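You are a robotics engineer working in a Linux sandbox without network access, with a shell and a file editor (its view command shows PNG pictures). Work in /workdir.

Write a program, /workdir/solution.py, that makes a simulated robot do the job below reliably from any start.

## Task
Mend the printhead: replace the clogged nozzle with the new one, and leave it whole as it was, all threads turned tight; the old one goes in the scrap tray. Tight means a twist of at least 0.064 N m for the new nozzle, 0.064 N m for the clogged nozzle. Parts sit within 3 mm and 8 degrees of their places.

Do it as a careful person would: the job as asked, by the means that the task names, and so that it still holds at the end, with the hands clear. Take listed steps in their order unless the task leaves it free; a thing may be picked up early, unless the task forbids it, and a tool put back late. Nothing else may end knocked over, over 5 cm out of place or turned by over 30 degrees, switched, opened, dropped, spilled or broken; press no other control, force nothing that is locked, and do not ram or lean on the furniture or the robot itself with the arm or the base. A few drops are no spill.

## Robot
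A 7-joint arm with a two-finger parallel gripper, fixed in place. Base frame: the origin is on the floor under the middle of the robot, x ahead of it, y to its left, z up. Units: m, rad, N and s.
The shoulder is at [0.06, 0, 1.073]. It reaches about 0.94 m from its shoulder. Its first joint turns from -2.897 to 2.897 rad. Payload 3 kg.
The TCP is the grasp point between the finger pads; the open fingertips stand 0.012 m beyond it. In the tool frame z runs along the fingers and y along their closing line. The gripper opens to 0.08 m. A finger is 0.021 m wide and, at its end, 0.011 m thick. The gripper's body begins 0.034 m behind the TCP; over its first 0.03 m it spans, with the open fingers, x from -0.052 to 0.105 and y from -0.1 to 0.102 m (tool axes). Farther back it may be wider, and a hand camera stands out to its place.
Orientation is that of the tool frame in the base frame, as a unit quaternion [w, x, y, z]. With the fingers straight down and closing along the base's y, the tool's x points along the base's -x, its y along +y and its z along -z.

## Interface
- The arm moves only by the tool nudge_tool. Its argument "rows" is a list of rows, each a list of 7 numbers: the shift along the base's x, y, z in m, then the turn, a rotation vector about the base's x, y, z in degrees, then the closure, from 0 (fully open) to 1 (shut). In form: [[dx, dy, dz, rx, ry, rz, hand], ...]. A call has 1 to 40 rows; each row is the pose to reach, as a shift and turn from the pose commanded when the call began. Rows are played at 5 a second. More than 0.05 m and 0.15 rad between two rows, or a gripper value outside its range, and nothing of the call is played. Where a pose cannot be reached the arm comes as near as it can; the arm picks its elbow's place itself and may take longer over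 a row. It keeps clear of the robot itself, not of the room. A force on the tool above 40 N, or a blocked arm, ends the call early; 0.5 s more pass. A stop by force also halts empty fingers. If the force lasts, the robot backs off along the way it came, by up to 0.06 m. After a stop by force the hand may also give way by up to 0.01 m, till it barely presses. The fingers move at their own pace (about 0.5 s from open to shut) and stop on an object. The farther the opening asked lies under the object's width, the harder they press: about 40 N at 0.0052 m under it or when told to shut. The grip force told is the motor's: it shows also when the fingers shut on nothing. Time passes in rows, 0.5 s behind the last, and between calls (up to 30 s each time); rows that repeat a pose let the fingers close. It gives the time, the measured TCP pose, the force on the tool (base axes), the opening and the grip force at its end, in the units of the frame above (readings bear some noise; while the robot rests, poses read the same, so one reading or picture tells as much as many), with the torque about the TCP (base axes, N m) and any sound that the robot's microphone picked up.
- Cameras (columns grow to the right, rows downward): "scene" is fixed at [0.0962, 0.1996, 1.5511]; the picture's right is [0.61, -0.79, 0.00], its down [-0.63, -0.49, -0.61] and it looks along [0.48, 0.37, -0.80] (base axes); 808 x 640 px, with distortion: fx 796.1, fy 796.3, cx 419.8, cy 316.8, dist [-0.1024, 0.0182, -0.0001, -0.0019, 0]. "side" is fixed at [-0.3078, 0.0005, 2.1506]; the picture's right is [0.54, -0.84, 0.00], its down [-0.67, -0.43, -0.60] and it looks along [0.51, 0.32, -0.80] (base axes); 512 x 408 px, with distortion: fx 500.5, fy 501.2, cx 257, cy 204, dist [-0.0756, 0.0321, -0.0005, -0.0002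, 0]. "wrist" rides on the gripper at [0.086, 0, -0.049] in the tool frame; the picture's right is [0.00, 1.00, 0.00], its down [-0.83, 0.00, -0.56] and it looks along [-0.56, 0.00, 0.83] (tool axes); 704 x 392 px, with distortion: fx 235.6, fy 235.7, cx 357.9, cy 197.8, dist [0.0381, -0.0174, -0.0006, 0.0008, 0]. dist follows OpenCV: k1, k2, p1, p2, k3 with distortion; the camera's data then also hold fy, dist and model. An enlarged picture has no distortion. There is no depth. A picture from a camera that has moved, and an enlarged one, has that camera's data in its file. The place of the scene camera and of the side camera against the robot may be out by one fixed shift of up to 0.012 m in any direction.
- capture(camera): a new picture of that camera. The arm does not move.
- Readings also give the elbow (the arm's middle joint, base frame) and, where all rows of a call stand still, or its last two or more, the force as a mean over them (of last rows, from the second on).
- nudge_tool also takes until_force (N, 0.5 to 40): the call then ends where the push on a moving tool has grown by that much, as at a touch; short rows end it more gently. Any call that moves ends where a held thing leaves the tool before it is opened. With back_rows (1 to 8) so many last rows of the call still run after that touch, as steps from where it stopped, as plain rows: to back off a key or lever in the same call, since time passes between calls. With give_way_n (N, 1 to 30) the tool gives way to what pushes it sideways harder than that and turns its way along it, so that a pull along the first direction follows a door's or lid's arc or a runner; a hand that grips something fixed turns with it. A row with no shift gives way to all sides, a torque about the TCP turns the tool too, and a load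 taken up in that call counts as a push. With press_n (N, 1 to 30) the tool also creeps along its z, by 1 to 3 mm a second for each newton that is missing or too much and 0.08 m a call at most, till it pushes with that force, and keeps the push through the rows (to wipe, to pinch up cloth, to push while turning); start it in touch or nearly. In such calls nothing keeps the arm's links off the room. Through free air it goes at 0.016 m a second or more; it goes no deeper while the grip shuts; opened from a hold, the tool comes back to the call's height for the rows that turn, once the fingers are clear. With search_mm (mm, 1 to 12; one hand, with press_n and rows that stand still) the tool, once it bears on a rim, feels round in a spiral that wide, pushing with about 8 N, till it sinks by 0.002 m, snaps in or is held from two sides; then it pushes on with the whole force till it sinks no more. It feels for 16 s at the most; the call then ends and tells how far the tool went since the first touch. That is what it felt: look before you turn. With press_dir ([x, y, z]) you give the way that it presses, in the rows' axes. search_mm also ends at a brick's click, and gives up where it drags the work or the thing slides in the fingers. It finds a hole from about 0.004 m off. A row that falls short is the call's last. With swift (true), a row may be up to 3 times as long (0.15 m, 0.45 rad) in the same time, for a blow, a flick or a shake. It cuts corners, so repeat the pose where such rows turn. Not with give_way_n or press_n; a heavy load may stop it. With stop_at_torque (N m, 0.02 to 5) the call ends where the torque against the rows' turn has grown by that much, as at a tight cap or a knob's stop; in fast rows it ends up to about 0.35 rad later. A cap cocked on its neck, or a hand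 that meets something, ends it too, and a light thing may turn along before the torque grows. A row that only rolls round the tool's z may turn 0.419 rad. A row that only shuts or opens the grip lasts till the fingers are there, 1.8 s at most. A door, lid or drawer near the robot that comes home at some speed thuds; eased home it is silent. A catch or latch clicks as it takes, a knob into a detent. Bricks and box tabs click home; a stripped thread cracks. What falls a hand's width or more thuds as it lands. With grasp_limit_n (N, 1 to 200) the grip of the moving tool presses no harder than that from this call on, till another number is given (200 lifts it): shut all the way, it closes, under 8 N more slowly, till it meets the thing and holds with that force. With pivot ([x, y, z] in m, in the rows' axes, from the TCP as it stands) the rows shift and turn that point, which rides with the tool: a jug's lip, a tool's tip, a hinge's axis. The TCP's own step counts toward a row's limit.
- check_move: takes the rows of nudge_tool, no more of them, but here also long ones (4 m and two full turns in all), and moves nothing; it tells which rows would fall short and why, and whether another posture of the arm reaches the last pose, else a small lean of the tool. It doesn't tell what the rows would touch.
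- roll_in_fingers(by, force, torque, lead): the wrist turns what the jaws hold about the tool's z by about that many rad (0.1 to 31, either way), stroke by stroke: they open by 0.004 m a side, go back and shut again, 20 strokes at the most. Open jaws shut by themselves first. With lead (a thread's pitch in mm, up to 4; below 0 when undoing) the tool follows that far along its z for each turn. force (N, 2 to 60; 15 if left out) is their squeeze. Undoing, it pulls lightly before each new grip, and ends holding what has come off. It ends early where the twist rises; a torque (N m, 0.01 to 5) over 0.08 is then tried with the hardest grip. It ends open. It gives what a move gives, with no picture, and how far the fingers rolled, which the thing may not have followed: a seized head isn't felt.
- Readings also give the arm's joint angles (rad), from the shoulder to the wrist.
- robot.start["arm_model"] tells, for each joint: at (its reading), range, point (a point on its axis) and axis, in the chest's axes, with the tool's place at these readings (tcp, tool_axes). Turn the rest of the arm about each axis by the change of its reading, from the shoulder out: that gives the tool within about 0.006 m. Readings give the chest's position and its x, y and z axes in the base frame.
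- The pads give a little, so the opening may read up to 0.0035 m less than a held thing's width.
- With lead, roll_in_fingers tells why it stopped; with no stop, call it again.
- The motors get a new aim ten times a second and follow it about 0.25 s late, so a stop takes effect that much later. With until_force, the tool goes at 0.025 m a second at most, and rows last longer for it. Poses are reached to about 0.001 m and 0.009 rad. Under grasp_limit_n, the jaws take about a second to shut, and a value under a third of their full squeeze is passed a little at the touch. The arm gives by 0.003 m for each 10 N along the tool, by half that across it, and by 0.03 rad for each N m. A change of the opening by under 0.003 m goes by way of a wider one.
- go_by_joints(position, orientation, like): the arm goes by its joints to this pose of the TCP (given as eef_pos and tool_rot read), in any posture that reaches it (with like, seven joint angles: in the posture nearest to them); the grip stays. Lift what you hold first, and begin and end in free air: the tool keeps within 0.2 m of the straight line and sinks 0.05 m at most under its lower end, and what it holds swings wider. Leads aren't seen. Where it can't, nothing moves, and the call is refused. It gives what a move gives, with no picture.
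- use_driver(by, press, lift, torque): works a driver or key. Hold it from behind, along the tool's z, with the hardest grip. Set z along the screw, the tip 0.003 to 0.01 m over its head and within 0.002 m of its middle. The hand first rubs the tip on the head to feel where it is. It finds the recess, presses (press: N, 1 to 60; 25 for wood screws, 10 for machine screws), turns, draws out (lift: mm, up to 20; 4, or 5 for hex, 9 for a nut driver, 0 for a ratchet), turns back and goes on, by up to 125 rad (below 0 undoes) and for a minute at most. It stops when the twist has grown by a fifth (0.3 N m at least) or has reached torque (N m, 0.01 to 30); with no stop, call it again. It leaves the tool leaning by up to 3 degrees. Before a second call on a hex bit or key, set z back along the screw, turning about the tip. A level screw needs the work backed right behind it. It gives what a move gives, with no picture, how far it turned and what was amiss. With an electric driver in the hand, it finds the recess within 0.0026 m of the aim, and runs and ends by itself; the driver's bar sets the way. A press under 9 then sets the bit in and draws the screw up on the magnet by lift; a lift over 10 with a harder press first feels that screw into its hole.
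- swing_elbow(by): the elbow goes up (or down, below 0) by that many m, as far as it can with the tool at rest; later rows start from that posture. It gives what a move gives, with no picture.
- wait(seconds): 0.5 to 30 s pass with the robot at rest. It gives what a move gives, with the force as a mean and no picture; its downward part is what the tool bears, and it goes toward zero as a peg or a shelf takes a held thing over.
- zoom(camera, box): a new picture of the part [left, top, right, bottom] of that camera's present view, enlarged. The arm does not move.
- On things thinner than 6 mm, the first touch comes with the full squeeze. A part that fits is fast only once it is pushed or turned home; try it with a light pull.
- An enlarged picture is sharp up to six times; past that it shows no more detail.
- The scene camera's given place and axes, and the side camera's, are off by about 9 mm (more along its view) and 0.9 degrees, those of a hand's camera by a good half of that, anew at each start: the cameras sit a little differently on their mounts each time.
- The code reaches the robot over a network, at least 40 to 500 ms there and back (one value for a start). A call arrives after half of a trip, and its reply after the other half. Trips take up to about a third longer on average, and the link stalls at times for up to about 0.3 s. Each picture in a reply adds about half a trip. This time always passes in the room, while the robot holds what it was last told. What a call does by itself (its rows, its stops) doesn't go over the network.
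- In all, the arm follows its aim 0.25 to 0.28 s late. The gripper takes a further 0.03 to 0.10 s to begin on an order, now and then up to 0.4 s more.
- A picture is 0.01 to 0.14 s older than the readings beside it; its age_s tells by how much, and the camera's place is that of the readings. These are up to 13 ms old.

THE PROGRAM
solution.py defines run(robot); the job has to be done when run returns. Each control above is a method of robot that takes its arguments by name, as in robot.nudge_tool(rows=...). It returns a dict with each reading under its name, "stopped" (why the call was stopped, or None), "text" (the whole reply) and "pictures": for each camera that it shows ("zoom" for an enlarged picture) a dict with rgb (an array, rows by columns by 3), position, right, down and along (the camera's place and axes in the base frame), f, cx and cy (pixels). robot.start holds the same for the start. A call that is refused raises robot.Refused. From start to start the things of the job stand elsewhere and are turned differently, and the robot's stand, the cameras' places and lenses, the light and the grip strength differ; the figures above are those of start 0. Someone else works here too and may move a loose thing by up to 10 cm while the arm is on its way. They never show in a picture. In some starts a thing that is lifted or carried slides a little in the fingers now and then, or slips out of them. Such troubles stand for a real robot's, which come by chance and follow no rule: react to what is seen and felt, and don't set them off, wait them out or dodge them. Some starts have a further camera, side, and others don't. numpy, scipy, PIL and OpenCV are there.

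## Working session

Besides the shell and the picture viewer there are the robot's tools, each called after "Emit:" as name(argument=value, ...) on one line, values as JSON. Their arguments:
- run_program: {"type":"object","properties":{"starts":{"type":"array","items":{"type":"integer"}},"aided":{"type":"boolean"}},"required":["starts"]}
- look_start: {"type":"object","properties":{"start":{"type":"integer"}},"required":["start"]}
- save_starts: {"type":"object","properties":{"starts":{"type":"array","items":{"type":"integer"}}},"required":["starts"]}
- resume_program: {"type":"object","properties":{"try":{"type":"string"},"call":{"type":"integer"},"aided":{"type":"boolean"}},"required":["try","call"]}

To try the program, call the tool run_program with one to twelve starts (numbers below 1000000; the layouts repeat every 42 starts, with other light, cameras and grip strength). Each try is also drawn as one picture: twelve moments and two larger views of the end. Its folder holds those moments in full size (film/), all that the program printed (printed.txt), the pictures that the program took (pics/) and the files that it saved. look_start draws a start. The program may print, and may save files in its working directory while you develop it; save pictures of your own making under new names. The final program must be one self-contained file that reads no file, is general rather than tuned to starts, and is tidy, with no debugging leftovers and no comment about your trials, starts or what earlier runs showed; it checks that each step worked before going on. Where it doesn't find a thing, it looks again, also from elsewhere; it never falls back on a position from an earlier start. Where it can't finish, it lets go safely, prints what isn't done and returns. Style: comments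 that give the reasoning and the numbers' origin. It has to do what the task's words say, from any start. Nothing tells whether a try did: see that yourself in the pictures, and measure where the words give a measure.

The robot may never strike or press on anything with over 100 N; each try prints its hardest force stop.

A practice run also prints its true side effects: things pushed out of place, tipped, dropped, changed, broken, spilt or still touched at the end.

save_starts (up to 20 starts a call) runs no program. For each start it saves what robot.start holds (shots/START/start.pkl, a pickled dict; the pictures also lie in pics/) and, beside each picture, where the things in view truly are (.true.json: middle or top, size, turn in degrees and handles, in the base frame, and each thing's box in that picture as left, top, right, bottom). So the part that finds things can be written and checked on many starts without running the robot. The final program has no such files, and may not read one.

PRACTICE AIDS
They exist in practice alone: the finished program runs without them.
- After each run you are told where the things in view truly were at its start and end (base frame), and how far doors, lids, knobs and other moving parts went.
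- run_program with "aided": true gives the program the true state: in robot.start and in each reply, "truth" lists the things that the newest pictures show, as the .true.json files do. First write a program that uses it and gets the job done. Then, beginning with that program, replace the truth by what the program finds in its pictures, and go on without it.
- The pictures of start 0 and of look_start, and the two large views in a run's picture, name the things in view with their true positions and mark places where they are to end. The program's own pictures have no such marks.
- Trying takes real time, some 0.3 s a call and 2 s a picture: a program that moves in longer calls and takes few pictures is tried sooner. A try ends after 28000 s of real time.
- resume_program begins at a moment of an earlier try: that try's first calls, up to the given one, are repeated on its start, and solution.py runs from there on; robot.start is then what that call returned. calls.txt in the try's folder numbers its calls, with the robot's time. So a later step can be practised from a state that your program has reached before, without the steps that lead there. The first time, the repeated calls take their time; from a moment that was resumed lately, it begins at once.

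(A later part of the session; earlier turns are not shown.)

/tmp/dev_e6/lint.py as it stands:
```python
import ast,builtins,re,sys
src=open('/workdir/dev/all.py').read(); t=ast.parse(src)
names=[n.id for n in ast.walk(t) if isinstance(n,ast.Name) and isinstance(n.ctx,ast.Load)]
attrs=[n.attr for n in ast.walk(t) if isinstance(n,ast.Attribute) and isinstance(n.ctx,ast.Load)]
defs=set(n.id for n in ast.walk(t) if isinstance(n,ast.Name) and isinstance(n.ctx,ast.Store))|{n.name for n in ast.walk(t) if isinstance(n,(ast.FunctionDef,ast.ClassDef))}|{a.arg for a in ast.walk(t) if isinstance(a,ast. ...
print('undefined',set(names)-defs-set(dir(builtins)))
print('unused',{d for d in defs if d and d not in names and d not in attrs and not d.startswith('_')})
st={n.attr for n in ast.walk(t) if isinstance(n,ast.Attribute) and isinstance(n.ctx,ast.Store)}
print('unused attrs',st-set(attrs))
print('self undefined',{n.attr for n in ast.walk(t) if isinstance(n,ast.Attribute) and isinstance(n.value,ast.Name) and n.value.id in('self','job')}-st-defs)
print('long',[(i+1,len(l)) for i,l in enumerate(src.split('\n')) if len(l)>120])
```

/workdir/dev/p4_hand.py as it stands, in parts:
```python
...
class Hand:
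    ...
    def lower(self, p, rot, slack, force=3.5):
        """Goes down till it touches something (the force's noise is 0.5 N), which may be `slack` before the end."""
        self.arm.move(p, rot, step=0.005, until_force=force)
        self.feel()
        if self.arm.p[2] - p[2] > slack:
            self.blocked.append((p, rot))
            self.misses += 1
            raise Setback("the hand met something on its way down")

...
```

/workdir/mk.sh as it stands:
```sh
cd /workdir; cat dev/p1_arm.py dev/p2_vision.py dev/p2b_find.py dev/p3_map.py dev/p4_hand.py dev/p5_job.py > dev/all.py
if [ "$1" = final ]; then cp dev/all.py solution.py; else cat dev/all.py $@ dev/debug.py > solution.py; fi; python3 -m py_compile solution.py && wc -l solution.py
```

```bash
cd /workdir; cat dev/p5_job.py
```

```text
# ----------------------------------------------------------------------------------------------- the job

# Heights on the printhead, from the middle of the seated cover.
TABLE, HEATER_TOP, NOZZLE_SEAT = -0.078, 0.002, 0.008
# How far each thing goes down from its first touch to its seat: the stem's length; the cover's rim past the tip.
DEPTH = {NEW: 0.02, OLD: 0.02, COVER: 0.043}
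GUIDED = 0.014     # this near its seat, a thing is 6 mm or more into its guide, and can be let go
SNAP = 14          # the cover snaps home at 5 to 10 N
PITCH_MM = 1.0     # the thread rises 3.5 mm in its 3.5 turns
TURN_HOLD = 0.008  # turned from this high, a seated nozzle leaves 2 mm between fingertips and heater
TIGHT = 0.12       # N m: the 0.064 asked for, and well over twice the torque reading's noise
ATTEMPTS = 20


class Job(Hand):
    def __init__(self, robot):
        super().__init__(robot)
        self.robot = robot
        self.seat = self.tray = None
        self.cover_touched = self.old_loose = False

    def seated(self, shape):
        return Pose(self.seat + (0 if shape is COVER else NOZZLE_SEAT) * UP)

    def rise_of(self, shape, pose):
        """How far above its seat a thing sits upright on the printhead; infinite if it doesn't."""
        on = apart(pose.p, self.seat) < 0.005 and pose.axis[2] > 0.985
        return pose.p[2] - self.seated(shape).p[2] if on else np.inf

    def persist(self, step):
        """Repeats a step, which first looks how things stand, till it finds its work done."""
        trouble, self.margin = None, MAP_ERROR
        for attempt in range(ATTEMPTS):
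            try:
                if trouble:
                    print(f"Trying again: {trouble}.")
                    self.back_off()
                if isinstance(trouble, NoRoom):
                    self.map(trouble.place + 0.04 * flat(2.4 * attempt))  # from a new side each time
                    self.margin = max(self.margin - 0.001, 0.001)  # the last mm are left to the sense of touch
                trouble = None
                if step():
                    return
            except (Setback, self.robot.Refused) as error:
                trouble = error
            except (ValueError, IndexError, cv2.error):  # pictures that show nothing useful leave the geometry empty
                trouble = Setback("the pictures could not be read")
        raise GiveUp(f"it did not work in {ATTEMPTS} attempts")

    def back_off(self):
        """Frees the hand after a setback; a thing that is held well stays in it."""
        if not self.held:
            self.arm.open_to(min(FULL_OPENING, max(self.arm.opening + 0.012, 0.034)))
        if self.room and self.arm.p[2] < self.room.table + 0.15:
            self.arm.move(*within_reach(self.arm.p + 0.04 * UP, self.arm.rot), step=0.008, until_force=15)
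        self.arm.unwind()
        self.arm.straighten()

    # ---- the printhead

    def places_to_search(self):
        pictures = self.robot.start["pictures"]
        yield from cover_guesses([View(picture, Lens()) for picture in pictures.values()])[:2]
        # Then from where the arm stands now, with the hand's camera turned to all sides.
        views = []
        for roll in (-1.5, 0, 1.5, 3):
            self.arm.move(self.arm.p, tool_rolled(self.arm.p, roll))
            views.append(self.camera.wide())
        for camera in set(pictures) - {"wrist"}:
            views.append(View(self.robot.capture(camera=camera)["pictures"][camera], Lens()))
        yield from cover_guesses(views)[:4]

    def find_printhead(self):
        height = max(self.arm.p[2], SHOULDER[2] - 0.02)
        for place in self.places_to_search():
            for _ in range(2):
                self.camera.lens.gain = None  # the colour cast is taken from a picture full of table
                views = self.survey(place, max(height, place[2] + TABLE + SURVEY_HEIGHT))
                # The real cover's outline agrees with all four pictures to 0.9, a printed one's to 0.7.
                covers = [(np.mean([overlap(COVER, Pose(p), view) for view in views]), p)
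                          for p, count in sightings(COVER, views) if count > 2]
                agreement, cover = max(covers, key=lambda c: c[0], default=(0, None))
                if agreement < 0.78:
                    break
                if apart(cover, place) < 0.08:
                    self.calibrate(cover, views)
                    return True
                place = cover
        raise GiveUp("the printhead can't be found")

    def calibrate(self, cover, survey):
        """The camera sits some mm off its given place. Seen with the hand rolled and leant, the bolted cover gives
        both that error and its own place, to about 0.3 mm."""
        self.set_up(cover, survey)
        views, out = [], flat(bearing(cover))
        for roll, lean, back, height in ((0, 0, 0.03, 0.13), (-75, 0, 0.02, 0.065), (0, 25, 0.01, 0.065),
                                         (120, 25, 0.02, 0.09), (75, 0, 0.02, 0.065), (0, 0, 0, 0.055)):
            p = cover - back * out + height * UP
            self.travel(*within_reach(p, tool_rolled(p, np.radians(roll), np.radians(lean))), rest=3)
            views.append(self.camera.close_up(cover, 0.04))
        pose, share = fit(COVER, Pose(cover), views, shifts_along(np.eye(3), 0.02), 0.012, self.camera.lens)
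        if share < 0.5:
            raise Setback("the cover's outline doesn't fit the pictures")
        self.set_up(pose.p, survey)
        self.tray = Tray.seen_in(survey, self.room)

    def set_up(self, cover, survey):
        self.seat, self.room = cover, Room(cover, cover[2] + TABLE)
        self.room.fixed = cover + rings([(HEATER_TOP, 0.006), (HEATER_TOP, 0.012), (-0.02, 0.016), (-0.03, 0.02)])
        self.room.update(survey)
        self.room.add(self.seated(COVER).place(COVER.body))
        self.last[COVER], self.last[OLD] = self.seated(COVER), self.seated(OLD)

    def locate(self, shape):
        """A thing's pose. If it was last near the printhead, it is first sought on there, home or not."""
        seated = self.seated(shape)
        if shape in self.last and apart(self.last[shape].p, self.seat) < 0.05:
            self.arm.open_to(FULL_OPENING)
            views = self.look_around(seated.p + 0.004 * UP, count=2)
            guess = max((Pose(seated.p + rise * UP) for rise in np.arange(0, 0.026, 0.002)),
                        key=lambda pose: sum(overlap(shape, pose, view) for view in views))
            pose, share = fit(shape, guess, views, shifts_along(np.eye(3), 0.003) + turns_about([X, Y], 0.05), 0.004)
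            if share > 0.55 and self.rise_of(shape, pose) < np.inf:
                return self.remember(shape, pose)
        return self.find(shape)

    def reach_over(self, shape, height):
        """Brings the open fingers round a thing on the printhead, along its axis, to a height above its seat."""
        # Close-ups have shown the thing, so whatever a survey has put in the air above it is false.
        air = surface((-0.02, 0.02), (-0.02, 0.02), (shape.top + 0.008, shape.top + 0.02), 0.005)
        self.room.erase(self.last[shape].place(air))
        p = self.seated(shape).p + height * UP
        p, rot = self.choose([(0, p, tool_rolled(p, roll)) for roll in np.radians(np.arange(-90, 181, 15))])
        self.arm.open_to(2 * shape.radius + SPARE_OPENING)
        above = p + (shape.top + 0.012) * UP  # the fingertips level with its top
        self.travel(*within_reach(above + 0.012 * UP, rot))
        self.arm.settle(*within_reach(above, rot))
        self.lower(p, rot, 0.002)
        self.arm.settle(p, rot)

    def lift_off(self, shape, pose):
        """Grips a thing on the printhead and draws it straight up, till it is 0.01 m clear of what it sat on."""
        self.arm.grip(shape.force)
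        self.take_hold(shape, pose)
        self.room.erase(self.seated(shape).place(shape.body))
        if shape is COVER:
            self.room.add(self.seated(OLD).place(OLD.body))
        height = self.seated(shape).p[2] + DEPTH[shape] + 0.01 - pose.p[2]
        self.play(line(self.arm.pose, (self.arm.p + height * UP, self.arm.rot), 0.004))
        self.arm.unwind()
        self.regard()

    def take(self, shape, pose):
        rise = self.rise_of(shape, pose)
        if rise < np.inf:
            self.reach_over(shape, rise + shape.hold)
            self.lift_off(shape, pose)
        else:
            self.pick(shape, pose)
            self.rise(0.05)
            self.regard()

    def mounting(self, rise, rot):
        """The tool's pose near `rot` that holds the thing upright, `rise` above its seat."""
        rot = turn_between(rot.apply(self.grasp.axis), UP) * rot
        return self.seated(self.held).p + rise * UP - rot.apply(self.grasp.p), rot

    def held_rise(self):
        self.feel()
        return self.grasp.carried_by(*self.arm.pose).p[2] - self.seated(self.held).p[2]

    def mount(self):
        """Brings the held thing down onto the printhead and lets go. If it is held badly for that, or has failed
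        to go on twice, it is laid down instead, to be measured and picked up anew."""
        shape, options = self.held, []
        if not can_mount(self.grasp.axis) or self.misses > 1:
            self.park()
            return
        for turn in np.radians(np.arange(-180, 180, 15)):
            p, rot = self.mounting(0.002, Rotation.from_rotvec(turn * UP) * self.grasp.rot.inv())
            # The cover is round, but it goes back turned as it was where the hand has room for that.
            options.append((0.5 * abs(turn) if shape is COVER else 0, p, rot))
        _, rot = self.choose(options)
        self.travel(*within_reach(*self.mounting(DEPTH[shape] + 0.024, rot)))  # high enough even after a slide
        planned = self.grasp
        self.regard()
        if angle_between(planned.axis, self.grasp.axis) > 0.15:
            raise Setback(f"the {shape.name} has tipped in the fingers")
        self.arm.settle(*self.mounting(DEPTH[shape] + 0.003, rot))
        p, rot = self.mounting(0, rot)
        if shape is not COVER:  # the fingers stop 1.5 mm over the heater, and the nozzle drops the rest of the way
            p[2] = max(p[2], self.seat[2] + HEATER_TOP + 0.0015 - rot.apply(finger_points(0))[:, 2].min())
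        self.feel()
        self.arm.move(p, rot, step=0.003, until_force=6)  # enough for the chamfer to guide it
        if self.held_rise() > GUIDED:  # it bears on a rim, so it feels round for the way in
            self.arm.stay(3, press_n=4, press_dir=[0, 0, -1], search_mm=5)
        if self.held_rise() > GUIDED:
            self.misses += 1
            raise Setback(f"the {shape.name} did not go onto the printhead")
        if shape is COVER and abs(tilt_of(self.grasp.axis)) < 0.1:  # held aslant, it is pressed home afterwards
            self.arm.stay(8, press_n=SNAP, press_dir=[0, 0, -1])
        self.let_go()
        self.rise(0.045)
        self.room.add(self.last[shape].place(shape.body))

    # ---- the tray

    def find_tray(self):
        """Looks round from above where it was, which is over the table in case the nozzle slips; then surveys.
        Tells whether it is still at its place."""
        before, found, views = self.tray, None, []
        if before:
            self.room.erase(before.walls)
            for roll in (0, 1.5, 3, -1.5):
                p = before.pose.p + 0.15 * UP
                self.travel(*within_reach(p, tool_rolled(p, roll)), rest=1)
                views.append(self.camera.wide())
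                found = Tray.seen_in(views, self.room)
                if found:
                    break
        side = flat(bearing(self.seat) + np.pi / 2)
        for offset in (0, 0.18, -0.18):
            found = found or Tray.seen_in(self.map(self.seat + offset * side), self.room)
        if not found:
            raise GiveUp("the scrap tray can't be found")
        self.tray = found
        return bool(before) and apart(before.pose.p, found.pose.p) < 0.008

    def lay_in_tray(self):
        """Set down aslant, its foot to one side, a nozzle tips over and lies in the middle of the tray."""
        self.room.add(self.tray.walls)
        options = []
        for yaw in self.tray.pose.rot.as_rotvec()[2] + np.radians(np.arange(0, 360, 15)):
            for pitch in np.radians(np.arange(-40, 41, 10)):
                rot = tool_down(yaw, pitch)
                axis = rot.apply(self.grasp.axis)
                foot = self.tray.pose.p + Tray.FLOOR * UP
                if 0.2 < axis[2] < 0.99:
                    foot = foot - 0.022 * unit(axis * [1, 1, 0])
                stays_up = axis[2] > 0.99  # on its stem, it would stand out over the rim
                options.append((2 * max(abs(axis[2]), 0.85) + 0.05 * abs(pitch) + 1.5 * stays_up, foot, rot))
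        foot, rot = self.hover(options)
        if not self.tray.still_there(self.camera.wide()):
            if not self.find_tray():
                return
            self.room.add(self.tray.walls)
            foot, rot = self.hover(options)
        self.set_down(foot, rot)

    # ---- the steps

    def take_cover_off(self):
        if not self.held:
            try:
                pose = self.locate(COVER) if self.cover_touched else self.seated(COVER)
            except GiveUp:  # it is off the printhead, and will be sought again when it is needed
                return True
            self.cover_touched = True
            # A cover that has dropped may stay where it is, unless it is in the way: high up, or in the tray.
            if pose.p[2] < self.room.table + 0.05 and not (self.tray and apart(pose.p, self.tray.pose.p) < 0.06):
                return True
            self.take(COVER, pose)
        self.park()
        return True

    def unscrew(self):
        if not self.tray:
            self.find_tray()  # with empty fingers
        for force in (25, 40, 60):
            if self.old_loose:
                return True
            self.reach_over(OLD, TURN_HOLD)
            for _ in range(2):  # one call's strokes may not be enough for the thread's 3.5 turns
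                self.arm.roll(by=-3 * 2 * np.pi, force=force, lead=-PITCH_MM)
                if self.arm.opening < 2 * OLD.radius + 0.002:  # it ends holding what has come off, else open
                    self.old_loose = True
                    self.lift_off(OLD, Pose(self.arm.p - TURN_HOLD * UP))
                    return True
            self.rise(0.03)
            self.arm.unwind()
        raise GiveUp("the clogged nozzle doesn't come loose")

    def scrap_old(self):
        if not self.held:
            pose = self.locate(OLD)
            if not self.tray.holds(pose.place(OLD.body)) or not self.tray.still_there(self.camera.wide()):
                self.find_tray()
            if self.tray.holds(pose.place(OLD.body)):
                return True
            self.take(OLD, pose)
        self.lay_in_tray()
        return False

    def fit_new(self):
        if not self.held:
            pose = self.locate(NEW)
            rise = self.rise_of(NEW, pose)
            if rise < 0.008:  # it rests on its thread, 3.5 mm up
                return self.tighten(rise)
            self.take(NEW, pose)
        self.mount()
        return False

    def tighten(self, rise):
        self.reach_over(NEW, TURN_HOLD + max(rise - 0.001, 0))
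        rolled, stops = 0.0, 0
        while stops < 2 and rolled < 6 * 2 * np.pi:
            # One stop might be noise; it is tight when a second call stops without getting any farther.
            reply = self.arm.roll(by=2 * 2 * np.pi, force=25, lead=PITCH_MM, torque=TIGHT)
            rolled += max(reply["fingers rolled"], 0.5)
            stops = 0 if "torque" not in str(reply["stopped"]) else stops + 1 if reply["fingers rolled"] < 0.5 else 1
        # A stop long before the thread's end means that the nozzle has caught askew.
        home = rise - rolled / (2 * np.pi) * PITCH_MM / 1000 < 0.0025
        if stops == 2 and not home:
            self.arm.roll(by=-rolled - np.pi, force=40, lead=-PITCH_MM)
            self.arm.open_to(2 * NEW.radius + SPARE_OPENING)
        self.rise(0.03)
        self.arm.unwind()
        return stops == 2 and home

    def put_cover_on(self):
        if not self.held:
            pose = self.locate(COVER)
            rise = self.rise_of(COVER, pose)
            if rise < 0.0012 and angle_between(pose.axis, UP) < 0.05:  # twice the measurement's errors
                return True
            if rise < GUIDED:
                self.reach_over(COVER, rise + COVER.hold)
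                self.arm.grip(2 * COVER.force)
                self.arm.stay(10, press_n=SNAP)
                self.arm.open_to(2 * COVER.radius + SPARE_OPENING)
                self.rise(0.045)
                return False
            self.take(COVER, pose)
        self.mount()
        return False

    def check_scrap(self):
        """Someone may have moved the clogged nozzle or its tray meanwhile. A survey places a nozzle to 0.01 m."""
        pose = self.last[OLD]
        if not self.held and self.tray.holds(pose.place(OLD.body)):
            views = self.map(pose.p)
            if self.tray.still_there(views[0]) and any(apart(p, pose.p) < 0.015 for p, _ in sightings(OLD, views)):
                return True
        return self.scrap_old()

    def withdraw(self):
        """Leaves the hand empty and clear of the work."""
        if self.held:
            self.map(self.seat)
            self.park()
        if self.room:
            p = self.seat - 0.16 * flat(bearing(self.seat)) + (TABLE + SURVEY_HEIGHT) * UP
            self.travel(p, tool_rolled(p, 0))
        return True

    def let_go_here(self):
        """The last resort: the held thing is lowered till it touches something, so that it doesn't fall."""
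        self.arm.move(np.append(self.arm.p[:2], self.room.table), step=0.005, until_force=2.5)
        self.let_go()
        self.arm.move(*within_reach(self.arm.p + 0.08 * UP, self.arm.rot), until_force=15)


def run(robot):
    job = Job(robot)
    steps = [("find the printhead", job.find_printhead),
             ("take the cover off", job.take_cover_off),
             ("unscrew the clogged nozzle", job.unscrew),
             ("put the clogged nozzle in the scrap tray", job.scrap_old),
             ("screw the new nozzle in tight", job.fit_new),
             ("put the cover back on", job.put_cover_on),
             ("see that the clogged nozzle is still in the tray", job.check_scrap)]
    try:
        while steps:
            job.persist(steps[0][1])
            steps.pop(0)
        print("The printhead is mended.")
    except GiveUp as reason:
        print(f"Stopped, because {reason}. Not done: {'; '.join(name for name, _ in steps)}.")
    try:
        job.persist(job.withdraw)
    except GiveUp as reason:
        print(f"The hand could not be withdrawn, because {reason}.")
        if job.held:
            job.let_go_here()
```

```bash
cd /workdir; cp -r dev /tmp/dev_e7; python3 - <<'E'
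exec(open('/workdir/dev/ed.py').read())
import inspect
print(open('/workdir/dev/ed.py').read())
E
sed -i 's/        if self.arm.p\[2\] - p\[2\] > slack:/        if self.arm.stopped and self.arm.p[2] - p[2] > slack:/' dev/p4_hand.py; grep -n "> slack" dev/p4_hand.py; sh mk.sh final; python3 dev/lint.py; grep -nE "truth|open\(|log\(|debug|imwrite" solution.py; md5sum solution.py
```

```text
def sub(f,a,b):
    f='/workdir/dev/'+f; s=open(f).read(); assert a in s,(f,a); open(f,'w').write(s.replace(a,b))
def cut(f,a,b,new):
    f='/workdir/dev/'+f; s=open(f).read(); i=s.index(a); j=s.index(b,i) if b else len(s); open(f,'w').write(s[:i]+new+s[j:])

178:        if self.arm.stopped and self.arm.p[2] - p[2] > slack:
1625 solution.py
undefined set()
unused {'run'}
unused attrs set()
self undefined set()
long []
720:        colour = np.log(cv2.GaussianBlur(sample(view.rgb, view.project(plane)), (0, 0), 1) + 8)
841:                blue = np.log(sample(view.rgb[..., 2], view.project(pose.place(circles)).reshape(-1, 60, 2)) + 8)
d98141ccf649431044df81392ca96519  solution.py
```

```bash
cd /workdir; cat dev/p2_vision.py dev/p2b_find.py
```

```text
# ---------------------------------------------------------------------------------------------- pictures

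class Lens:
    """What is learnt about one camera during the run: its colour cast and how it sits on its mount."""

    def __init__(self):
        self.gain = self.grey = None
        self.shift = np.zeros(6)  # in the camera's own axes: 3 in m, then a rotation vector

    def balance(self, rgb):
        """Table and walls are grey and fill most of a wide picture, so its median colour is the cast."""
        pixels = rgb[::4, ::4].reshape(-1, 3).astype(float)
        grey = np.median(pixels[pixels.min(axis=1) >= min(45, np.median(pixels.min(axis=1)))], axis=0) + 1
        self.grey = grey.mean()
        self.gain = (self.grey / grey).astype(np.float32)


class View:
    """One picture, freed of distortion and colour cast."""

    def __init__(self, picture, lens, fingers=None):
        self.lens, self.fingers = lens, fingers
        self.f, self.centre = float(picture["f"]), np.array([picture["cx"], picture["cy"]], float)
        self.given_p = np.array(picture["position"], float)
        self.given_rot = Rotation.from_matrix(np.column_stack([picture[k] for k in ("right", "down", "along")]))
        rgb = np.ascontiguousarray(picture["rgb"], np.uint8)
        if lens.gain is None:
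            lens.balance(rgb)
        if picture.get("dist") is not None:
            lens_matrix = np.array([[self.f, 0, self.centre[0]], [0, picture["fy"], self.centre[1]], [0, 0, 1]])
            ideal = lens_matrix.copy()
            ideal[1, 1] = self.f
            rgb = cv2.undistort(rgb, lens_matrix, np.array(picture["dist"], float), None, ideal)
        self.rgb = cv2.GaussianBlur(rgb.astype(np.float32), (0, 0), 0.6) * lens.gain
        self.size = np.array(rgb.shape[1::-1])
        self.masks = {}

    def pose(self):
        shift = self.lens.shift
        return (self.given_p + self.given_rot.apply(shift[:3]),
                (self.given_rot * Rotation.from_rotvec(shift[3:])).as_matrix())

    def project(self, points):
        p, axes = self.pose()
        local = (np.asarray(points) - p) @ axes
        return self.centre + self.f * local[..., :2] / np.maximum(local[..., 2:], 1e-3)

    def depth(self, point):
        p, axes = self.pose()
        return (point - p) @ axes[:, 2]

    def rays(self, pixels):
        xy = (np.asarray(pixels, float) - self.centre) / self.f
        return np.concatenate([xy, np.ones_like(xy[..., :1])], axis=-1) @ self.pose()[1].T

    def at_height(self, pixels, z):
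        p, rays = self.pose()[0], self.rays(pixels)
        return p + rays * ((z - p[2]) / np.minimum(rays[..., 2:], -1e-3))

    def within(self, pixels, margin=0):
        return np.all((pixels >= margin) & (pixels <= self.size - 1 - margin), axis=-1)

    def mask(self, colour):
        if colour not in self.masks:
            r, g, b = np.moveaxis(self.rgb, 2, 0)
            self.masks[colour] = COLOURS[colour](r, g, b, self.lens.grey).astype(np.uint8)
        return self.masks[colour]

    def hand_mask(self):
        """Where the fingers stand in the picture, with a margin for the camera's error."""
        if "hand" not in self.masks:
            mask = np.zeros(self.size[::-1], np.uint8)
            if self.fingers is not None:
                for part in self.fingers:
                    cv2.fillConvexPoly(mask, cv2.convexHull(np.int32(self.project(part).clip(-9000, 9000))), 1)
            self.masks["hand"] = mask
        return self.masks["hand"]

    def shows(self, points):
        """Which points lie in the picture and not behind the fingers."""
        pixels = self.project(points)
        columns, rows = np.moveaxis(np.clip(pixels, 0, self.size - 1).astype(int), -1, 0)
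        return self.within(pixels, 4) & (self.hand_mask()[rows, columns] == 0)

    def blobs(self, colour, least=6):
        """The middle, the area and the pixels of each patch of a colour."""
        mask = cv2.morphologyEx(self.mask(colour), cv2.MORPH_CLOSE, np.ones((3, 3), np.uint8))
        count, labels, stats, middles = cv2.connectedComponentsWithStats(mask)
        return [(middles[i], stats[i, 4], np.argwhere(labels == i)[:, ::-1])
                for i in range(1, count) if stats[i, 4] >= least]


# Ratios of the channels hold in light and shade alike; the small offsets keep grain in the dark out.
COLOURS = {
    "blue": lambda r, g, b, grey: (b > 1.7 * r + 6) & (b > 1.25 * g + 4),
    "brass": lambda r, g, b, grey: (r > 1.4 * b + 8) & (g > 1.25 * b + 4) & (g > 0.52 * r) & (g < 1.05 * r),
    "brown": lambda r, g, b, grey: (r < 0.42 * grey) & (r > 1.25 * b - 2) & (r < 2.2 * g + 12),
    "red": lambda r, g, b, grey: (r > 2.1 * g + 12) & (r > 2.1 * b + 12),
    "reddish": lambda r, g, b, grey: (r > 1.25 * g + 5) & (r > 1.25 * b + 5),  # red under a sheen
}


def sample(image, pixels):
    pixels = np.asarray(pixels, np.float32)
    return cv2.remap(image, pixels[..., 0], pixels[..., 1], cv2.INTER_LINEAR, borderMode=cv2.BORDER_REPLICATE)


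# ------------------------------------------------------------------------------------------ round things

def rings(part, count=60):
    angles = np.linspace(0, 2 * np.pi, count, endpoint=False)
    return np.array([[r * np.cos(a), r * np.sin(a), h] for h, r in part for a in angles])


class Shape:
    """A thing turned about an axis. Its convex parts are lists of (height along the axis, radius); `plain` parts
    lack its colour. It is gripped with `force` N, with the TCP `hold` m up its axis."""

    def __init__(self, name, colour, parts, plain, hold, force):
        self.name, self.colour, self.hold, self.force = name, colour, hold, force
        self.points = [rings(part) for part in parts]
        self.body = np.vstack([rings(np.linspace(part[0], part[-1], 6), 16) for part in parts + plain])
        self.radius = max(r for part in parts for _, r in part)
        self.top = self.body[:, 2].max()
        self.extent = np.linalg.norm(np.vstack(self.points), axis=1).max()
        # The height of the coloured patch's middle, seen from the side.
        areas = [(part[-1][0] - part[0][0]) * (part[0][1] + part[-1][1]) for part in parts]
        self.middle = np.average([(part[0][0] + part[-1][0]) / 2 for part in parts], weights=areas)


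# A nozzle's heights count from the middle of its ribbed head, the cover's from its own middle.
HEAD = [(-0.006, 0.0077), (0.006, 0.0077)]
TIP = [(0.006, 0.0041), (0.009, 0.0037), (0.0148, 0.0005)]
STEM = [(-0.026, 0.0025), (-0.006, 0.0025)]
# Held 5 mm above the head's middle, a nozzle set on its thread leaves 2 mm between fingertips and heater.
NEW = Shape("new nozzle", "brass", [HEAD, TIP], [STEM], hold=0.005, force=25)
OLD = Shape("clogged nozzle", "brown", [HEAD, TIP, STEM], [], hold=0.005, force=25)
# The cover comes off at about 4 N, so 20 N hold it without crushing it; held at its middle, it has room to slide.
COVER = Shape("cover", "blue", [[(-0.0196, 0.0170), (0.0193, 0.0163)]], [], hold=0.0, force=20)


def hulls(shape, pose, view):
    result = []
    for points in shape.points:
        world = pose.place(points)
        pixels = view.project(world).astype(np.float32)
        order = cv2.convexHull(pixels, returnPoints=False).ravel()
        result.append((points[order], pixels[order]))
    return result


def overlap(shape, pose, view, around=0.0):
    """How well the thing's silhouette and its colour around it agree (1 is best), where the fingers hide neither."""
    drawn, near = np.zeros((2, *view.size[::-1]), np.uint8)
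    for _, pixels in hulls(shape, pose, view):
        cv2.fillConvexPoly(drawn, np.int32(pixels.clip(-9000, 9000) * 8), 1, shift=3)
    radius = (1.15 * shape.extent + around) * view.f / max(view.depth(pose.p), 0.02)
    cv2.circle(near, [int(n) for n in view.project(pose.p).clip(-9000, 9000)], int(radius), 1, -1)
    shown, patch = 1 - view.hand_mask(), view.mask(shape.colour) & near
    return np.count_nonzero(drawn & patch & shown) / max(1, np.count_nonzero((drawn | patch) & shown))


def outline(shape, pose, view, count=90):
    """Points of the thing (in its own axes) that lie on its silhouette, and the outward normals in the picture."""
    parts, found = hulls(shape, pose, view), []
    for i, (points, pixels) in enumerate(parts):
        edges = np.roll(pixels, -1, axis=0) - pixels
        lengths = np.linalg.norm(edges, axis=1) + 1e-9
        ends = np.cumsum(lengths)
        way = (np.arange(count) + 0.5) / count * ends[-1]
        k = np.searchsorted(ends, way)
        t = (1 - (ends[k] - way) / lengths[k])[:, None]
        spots = pixels[k] + t * edges[k]
        normals = edges[k, ::-1] * [1, -1] / lengths[k, None]
        normals *= np.sign(((spots - pixels.mean(axis=0)) * normals).sum(axis=1, keepdims=True))
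        keep = [all(cv2.pointPolygonTest(other, tuple(map(float, s)), True) < -1
                    for j, (_, other) in enumerate(parts) if j != i) for s in spots]
        found.append(np.hstack([points[k] + t * (np.roll(points, -1, axis=0)[k] - points[k]), normals])[keep])
    found = np.vstack(found)
    return found[:, :3], found[:, 3:]


def edge_matches(shape, pose, view, reach):
    """Looks across the outline, `reach` m each way, for the place where the thing's colour ends."""
    points, normals = outline(shape, pose, view)
    pixels = view.project(pose.place(points))
    scale = view.f / view.depth(pose.p)
    half = int(np.clip(reach * scale, 4, 150)) + 3
    steps = np.arange(-half, half + 1)
    lines = pixels[:, None] + steps[None, :, None] * normals[:, None]
    inside = sample(view.mask(shape.colour).astype(np.float32), lines)
    ends = (inside[:, 1:-4] > 0.5) & (inside[:, 2:-3] > 0.5) & (inside[:, 3:-2] <= 0.5) & (inside[:, 5:] <= 0.5)
    k = np.where(ends, np.abs(steps[2:-3]), 999).argmin(axis=1)
    good = ends[np.arange(len(k)), k]
    # The mask's border depends on the threshold; the steepest change of colour beside it doesn't.
    fine = steps[2:-3][k][:, None] + np.arange(-3, 4.01, 0.5)
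    colours = sample(view.rgb, pixels[:, None] + fine[..., None] * normals[:, None])
    slope = np.linalg.norm(colours[:, 2:] - colours[:, :-2], axis=2)
    weight = np.maximum(slope - 0.5 * slope.max(axis=1, keepdims=True), 0) + 1e-9
    targets = pixels + normals * ((weight * fine[:, 1:-1]).sum(axis=1) / weight.sum(axis=1))[:, None]
    good &= view.within(targets, 3) & (sample(view.hand_mask(), targets[None])[0] == 0)
    return points[good], normals[good], targets[good], scale, len(points)


def fit(shape, pose, views, basis, reach=0.006, lens=None):
    """Fits a pose to the silhouettes in several views. `basis` lists the free motions as (shift, turn, spread):
    the spread is how far off the first guess may be. With a lens, its place on the hand is fitted too.
    Gives the pose and the share of the outline that was found within 0.4 mm or a pixel."""
    shifts, turns, spread = (np.array([b[i] for b in basis], float) for i in range(3))
    if lens is not None:
        spread = np.concatenate([spread, [0.005] * 3, [0.008] * 3])  # the errors that the task's text names
    first_shift = lens.shift.copy() if lens is not None else None
    x, n, share = np.zeros(len(spread)), len(basis), 0.0

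    def posed(x):
        x = x * spread
        if lens is not None:
            lens.shift = first_shift + x[n:]
        return Pose(pose.p + x[:n] @ shifts, Rotation.from_rotvec(x[:n] @ turns) * pose.rot)

    for narrowing in (1, 0.7, 0.4, 0.2, 0.1, 0.1):
        matches = [edge_matches(shape, posed(x), v, reach * narrowing) for v in views]
        if sum(len(m[0]) for m in matches) < 15:
            return posed(x), 0.0

        def misses(x):
            now = posed(x)
            return np.concatenate([((v.project(now.place(points)) - targets) * normals).sum(axis=1) / scale
                                   for v, (points, normals, targets, scale, _) in zip(views, matches) if len(points)])

        noise = max(0.3 * reach * narrowing, 0.00025)

        def cost(x):
            r = misses(x) / noise
            return np.concatenate([np.sign(r) * np.sqrt(np.log1p(r * r)), x])

        x = least_squares(cost, x, diff_step=None, max_nfev=12).x
        limit = np.concatenate([np.full(len(m[0]), max(0.0004, 1 / m[3])) for m in matches])
        share = (np.abs(misses(x)) < limit).sum() / sum(m[4] for m in matches)
    return posed(x), share


def shifts_along(axes, spread):
    return [(a, np.zeros(3), spread) for a in axes]


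def turns_about(axes, spread):
    return [(np.zeros(3), a, spread) for a in axes]


def cover_guesses(views):
    """Places that an upright cover would have to stand at to give each blue patch its size, the likeliest first.
    The cards show covers too, but their outlines fit worse and they don't agree between the cameras."""
    found = []
    for view in views:
        eye, axes = view.pose()
        for middle, area, _ in view.blobs("blue", 25):
            ray = unit(view.rays(middle))
            seen = 4 * COVER.radius * COVER.top * np.hypot(*ray[:2]) + np.pi * COVER.radius ** 2 * abs(ray[2])
            pose = Pose(eye + ray * view.f * np.sqrt(seen / area / (ray @ axes[:, 2]) ** 3))
            if np.linalg.norm(pose.p - SHOULDER) < 1.15 and pose.p[2] < SHOULDER[2]:
                found.append((overlap(COVER, pose, view), pose.p))
    score = [fit + 0.05 * sum(np.linalg.norm(p - q) < 0.07 for _, q in found) for fit, p in found]
    return [found[i][1] for i in np.argsort(score)[::-1] if found[i][0] > 0.5]


def sightings(shape, views):
    """Points at which patches of the thing's colour and about its size meet, with the number of views that agree."""
    rays = []
    for i, view in enumerate(views):
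        eye, axes = view.pose()
        for middle, area, _ in view.blobs(shape.colour):
            ray = unit(view.rays(middle))
            rays.append((i, eye, ray, area * (ray @ axes[:, 2]) ** 3 / view.f ** 2))
    met = []
    for k, (i, eye, ray, size) in enumerate(rays):
        for j, other_eye, other_ray, other_size in rays[:k]:
            if i == j or ray @ other_ray > 0.998:
                continue
            far = np.linalg.lstsq(np.column_stack([ray, -other_ray]), other_eye - eye, rcond=None)[0]
            a, b = eye + far[0] * ray, other_eye + far[1] * other_ray
            # A thing half hidden shows less than its end face; aslant, it shows about twice that.
            shares = np.array([size, other_size]) * far ** 2 / (np.pi * shape.radius ** 2)
            if far.min() > 0.04 and np.linalg.norm(a - b) < 0.003 + 0.3 * shape.radius \
                    and 0.2 < shares.min() and shares.max() < 3:
                met.append(((a + b) / 2, {i, j}))
    result = []
    while met:
        near = [[np.linalg.norm(p - q) < 0.012 for q, _ in met] for p, _ in met]
        group = max(near, key=sum)
        members = [m for m, inside in zip(met, group) if inside]
        result.append((np.median([p for p, _ in members], axis=0), len(set().union(*(v for _, v in members)))))
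        met = [m for m, inside in zip(met, group) if not inside]
    return result
```

```bash
cd /workdir; cat dev/p3_map.py
```

```text
# ------------------------------------------------------------------------------------------- the surroundings

SMALL_THINGS = 0.13  # all that stands on the table is lower than this, but for the cards


def box_corners(xs, ys, zs):
    return np.array([[x, y, z] for x in xs for y in ys for z in zs])


def finger_parts(opening):
    """The fingers as the hand's camera shows them, in the tool frame: pads and flaring shanks, with 1 mm to spare."""
    parts = []
    for side in (-1, 1):
        def slab(half_width, inner, outer, zs):
            return box_corners((-half_width, half_width), side * (opening / 2 + np.array([inner, outer])), zs)
        parts.append(slab(0.0095, -0.0005, 0.0135, (0.0102, -0.0098)))
        parts.append(np.vstack([slab(0.0105, 0.006, 0.0145, [-0.007]), slab(0.0115, 0.011, 0.028, [-0.022]),
                                slab(0.0115, 0.004, 0.028, [-0.036])]))
    return parts


def edge_points(views):
    """Points in space on the edges that the first view shows: each level plane is tried in turn, and a pixel
    lies on the one that makes the other views agree with it best. Plain surfaces give no points."""
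    first = views[0]
    eye = first.pose()[0]
    width, height = (int(n) for n in first.size)
    corners = np.float32([[0.2, 0.1], [0.8, 0.1], [0.8, 0.6], [0.2, 0.6]]) * np.float32(first.size)
    base = max(np.linalg.norm(v.pose()[0] - eye) for v in views)
    # Steps of about a pixel of parallax, from the floor to 0.12 m under the camera.
    inverse = np.arange(1 / eye[2], 1 / 0.12, 0.8 / (first.f * base))

    def detail(view):
        # Shadows move with the arm, so only the fine detail is compared.
        image = np.sqrt(view.rgb + 4)
        return image - cv2.GaussianBlur(image, (0, 0), 4)

    reference, others = detail(first), [(v, detail(v), 1 - v.hand_mask()) for v in views[1:]]
    slope = np.hypot(*(cv2.Sobel(reference, -1, *d, scale=1 / 8) for d in ((1, 0), (0, 1)))).max(axis=2)
    clear = cv2.erode(1 - first.hand_mask(), np.ones((7, 7), np.uint8), borderValue=0)
    rows, columns = np.nonzero((slope > 0.16) & (clear > 0))
    costs = np.full((len(inverse), len(rows)), 9.0, np.float32)
    flags = cv2.WARP_INVERSE_MAP | cv2.INTER_LINEAR
    for i, z in enumerate(eye[2] - 1 / inverse):
        total, count = np.zeros(len(rows)), np.zeros(len(rows))
        for view, image, shown in others:
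            warp = cv2.getPerspectiveTransform(corners, np.float32(view.project(first.at_height(corners, z))))
            difference = cv2.absdiff(cv2.warpPerspective(image, warp, (width, height), flags=flags), reference)
            valid = cv2.warpPerspective(shown, warp, (width, height), flags=cv2.WARP_INVERSE_MAP)[rows, columns]
            total += cv2.blur(difference, (5, 5))[rows, columns].mean(axis=1) * valid
            count += valid
        costs[i] = np.where(count >= 2, total / np.maximum(count, 1), 9.0)
    best, each = costs.argmin(axis=0).clip(1, len(inverse) - 2), np.arange(len(rows))
    low, before, after = costs[best, each], costs[best - 1, each], costs[best + 1, each]
    rival = np.where(np.abs(np.arange(len(inverse))[:, None] - best) > 3, costs, 9.0).min(axis=0)
    contrast = cv2.blur(np.abs(reference), (5, 5))[rows, columns].mean(axis=1)
    sure = (low < 0.65 * rival) & (low < 0.6 * contrast) & (np.maximum(before, after) < 9)
    between = (0.5 * (before - after) / np.maximum(before + after - 2 * low, 1e-6)).clip(-0.5, 0.5)
    z = eye[2] - 1 / (inverse[best] + between * (inverse[1] - inverse[0]))
    return first.at_height(np.column_stack([columns, rows])[sure], z[sure, None])


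def without_strays(points, table):
    """Mismatches give lone points, or thin streaks high in the air; the table's own grain gives very low ones."""
    points = points[points[:, 2] > table + 0.006]
    tree = cKDTree(points)
    high = points[:, 2] > table + SMALL_THINGS
    cubes = cKDTree(np.unique(np.round(points, 2), axis=0))
    keep = tree.query_ball_point(points, 0.007, return_length=True) >= 6
    keep[high] &= cubes.query_ball_point(points[high], 0.03, return_length=True) >= 16  # a streak fills about 10
    return points[keep]


def cards(points, table):
    """A card shows only its print, and that in part. Large leaning planes are filled in, up to a card's 0.27 m."""
    points, random = points[points[:, 2] > table + 0.03], np.random.default_rng(0)
    while len(points) > 400:
        a, b, c = points[random.integers(len(points), size=(3, 200))]
        normals = np.cross(b - a, c - a) + 1e-12
        normals /= np.linalg.norm(normals, axis=1, keepdims=True)
        close = np.abs(points @ normals.T - (a * normals).sum(axis=1)) < 0.004
        inside = close[:, close.sum(axis=0).argmax()]
        card, points = points[inside], points[~inside]
        middle = card.mean(axis=0)
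        normal = np.linalg.svd(card - middle, full_matrices=False)[2][2]
        if len(card) < 400 or abs(normal[2]) > 0.7:
            return
        sideways = unit(np.cross(normal, UP))
        slope = np.cross(sideways, normal) / np.cross(sideways, normal)[2]
        # A card's print covers many squares of 1 cm above all the small things; things in a row by chance don't.
        squares = np.unique(np.round(np.column_stack([(card - middle) @ sideways, card[:, 2] - table]) * 100), axis=0)
        columns, counts = np.unique(squares[:, 0], return_counts=True)
        columns = columns[counts >= 3] / 100
        if np.count_nonzero(squares[:, 1] > 100 * SMALL_THINGS) > 25 and len(columns) and abs(normal[2]) > 0.15:
            spots = box_corners(np.arange(columns[0] - 0.02, columns[-1] + 0.02, 0.004), np.arange(0, 0.27, 0.006), [0])
            yield middle + spots[:, :1] * sideways + (spots[:, 1:2] + table - middle[2]) * slope


def surface(xs, ys, zs, step):
    """Points all over a box."""
    grid = box_corners(*(np.linspace(a, b, int(np.ceil(abs(b - a) / step)) + 1) for a, b in (xs, ys, zs)))
    return grid[np.any(np.isclose(grid, grid.min(axis=0)) | np.isclose(grid, grid.max(axis=0)), axis=1)]


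# The hand in the tool frame, with the task's spans: its body, the camera, and the wrist behind them.
HAND = np.vstack([surface((-0.052, 0.04), (-0.06, 0.06), (-0.1, -0.034), 0.01),
                  surface((-0.035, 0.035), (-0.102, 0.102), (-0.12, -0.034), 0.01),
                  surface((0.04, 0.105), (-0.025, 0.025), (-0.09, -0.034), 0.01),
                  surface((-0.055, 0.055), (-0.055, 0.055), (-0.29, -0.12), 0.03)])
# The forearm about the wrist's centre, in the axes that Links.wrists gives: it bulges 0.135 m to one side.
FOREARM = surface((-0.27, 0.055), (-0.055, 0.135), (-0.055, 0.055), 0.02)


def finger_points(opening):
    return np.vstack([surface((-0.0105, 0.0105), side * (opening / 2 + np.array(ys)), zs, 0.005)
                      for side in (-1, 1) for ys, zs in (((0, 0.012), (-0.009, FINGERTIP)),
                                                         ((0.005, 0.02), (-0.016, -0.009)),
                                                         ((0.005, 0.027), (-0.034, -0.02)))])


class Room:
    """What stands on the table around the printhead. Each known point is taken as the top of a column."""

    CELL, CELLS, LEVEL, LEVELS = 0.003, 340, 0.004, 80

    def __init__(self, middle, table):
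        self.middle, self.table = middle, table
        self.corner = middle[:2] - self.CELL * self.CELLS / 2
        self.points = np.zeros((0, 3))
        self.fixed = np.zeros((0, 3))
        self.free = self.beside = None

    def cells(self, points):
        return tuple(np.clip(np.round((points[:, :2] - self.corner) / self.CELL).astype(int), 0, self.CELLS - 1).T)

    def plane(self, z):
        """The middles of all cells at a height."""
        xs, ys = np.meshgrid(*(c + self.CELL * np.arange(self.CELLS) for c in self.corner), indexing="ij")
        return np.dstack([xs, ys, np.full_like(xs, z)])

    def update(self, views):
        """Takes in a survey; what it can't see stays as it was."""
        first = views[0]
        points = without_strays(edge_points(views), self.table)
        old = self.points[~first.shows(self.points)]
        self.points, self.beside = np.vstack([old, points, *cards(points, self.table)]), None
        self.free = self.bare_table(first)

    def bare_table(self, view):
        """For each cell, how far it is from anything that isn't plain grey table top."""
        plane = self.plane(self.table)
        colour = np.log(cv2.GaussianBlur(sample(view.rgb, view.project(plane)), (0, 0), 1) + 8)
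        slope = np.hypot(*(cv2.Sobel(colour, -1, *d, scale=1 / 8) for d in ((1, 0), (0, 1)))).max(axis=2)
        plain = (slope < 0.022) & (np.ptp(colour, axis=2) < 0.3) & view.shows(plane)
        free = ndimage.distance_transform_edt(plain) * self.CELL
        # Narrow gaps are shut, since a faint stretch of the table's edge would join the floor to it.
        labels, count = ndimage.label(free > 0.015)
        near = np.bincount(labels[apart(plane, self.middle) < 0.17], minlength=count + 1) > 20
        return free * (near[labels] & (labels > 0))

    def inland(self):
        """For each cell, how far it is inside the table top's outline."""
        top = np.uint8(self.free > 0)
        top[self.cells(self.middle[None])] = 1  # the printhead stands on it too
        cv2.fillConvexPoly(top, cv2.convexHull(cv2.findNonZero(top)), 1)
        return ndimage.distance_transform_edt(top) * self.CELL

    def add(self, points):
        self.points, self.beside = np.vstack([self.points, points]), None

    def erase(self, points):
        """Takes a thing out, with a survey's scatter about it: 7 mm, and twice that along the view from above."""
        thing = cKDTree(np.vstack([points, points + 0.008 * UP]))
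        self.points, self.beside = self.points[thing.query(self.points)[0] > 0.007], None

    def build(self):
        points = np.vstack([self.points, self.fixed])
        heights = np.zeros((self.CELLS, self.CELLS), np.float32)
        np.maximum.at(heights, self.cells(points), points[:, 2] - self.table)
        levels = (np.uint8(heights < self.LEVEL * (k + 0.5)) for k in range(self.LEVELS))
        self.beside = self.CELL * np.array([cv2.distanceTransform(empty, cv2.DIST_L2, 5) for empty in levels])

    def gap(self, points):
        """The least distance, up to 0.03 m, from these points to anything that stands on the table."""
        if self.beside is None:
            self.build()
        down = np.arange(8)[:, None]
        levels = np.floor((points[:, 2] - self.table) / self.LEVEL).astype(int) - down
        beside = self.beside[(levels.clip(0, self.LEVELS - 1), *self.cells(points))]
        return min(0.03, np.hypot(beside, down * self.LEVEL).min())


class Tray:
    """The scrap tray: 0.1 by 0.085 m, its rim 0.022 m and its floor 0.004 m above the table."""

    HALF, RIM, FLOOR = np.array([0.05, 0.0425]), 0.022, 0.004

    def __init__(self, middle, yaw):
        self.pose = Pose(middle, Rotation.from_rotvec(yaw * UP))
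        x, y = self.HALF
        box = surface((-x, x), (-y, y), (0.008, self.RIM), 0.004)
        self.walls = self.pose.place(box[np.any(np.isclose(np.abs(box[:, :2]), self.HALF), axis=1)])

    @classmethod
    def seen_in(cls, views, room):
        """The red patch of the tray's size, seen from above at half its height; a part of it may be hidden."""
        plane = room.plane(room.table + cls.RIM / 2)
        shown = np.array([view.shows(plane) for view in views])
        red = np.array([sample(view.mask("red"), view.project(plane)) > 0 for view in views]) & shown
        labels, count = ndimage.label(ndimage.binary_closing(2 * red.sum(axis=0) > shown.sum(axis=0), iterations=2))
        for label in 1 + np.argsort(-np.bincount(labels.ravel())[1:])[:3]:
            corners = cv2.boxPoints(cv2.minAreaRect(np.float32(plane[labels == label][:, :2])))
            short, long = sorted(np.diff(corners[:3], axis=0), key=np.linalg.norm)
            if np.all(np.abs(np.linalg.norm([long, short], axis=1) - 2 * cls.HALF - 0.004) < 0.018):
                return cls([*corners.mean(axis=0), room.table], np.arctan2(long[1], long[0]))
        return None

    def holds(self, points):
        local = self.pose.rot.inv().apply(points - self.pose.p)
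        return np.all(np.abs(local[:, :2]) < self.HALF + 0.003) and local[:, 2].min() < self.RIM - 0.008

    def still_there(self, view):
        floor = self.pose.place(box_corners(*(np.linspace(-h, h, 12) * 0.85 for h in self.HALF), [self.RIM / 2]))
        floor = floor[view.shows(floor)]
        return len(floor) < 20 or sample(view.mask("reddish"), view.project(floor)[None]).mean() > 0.75
```

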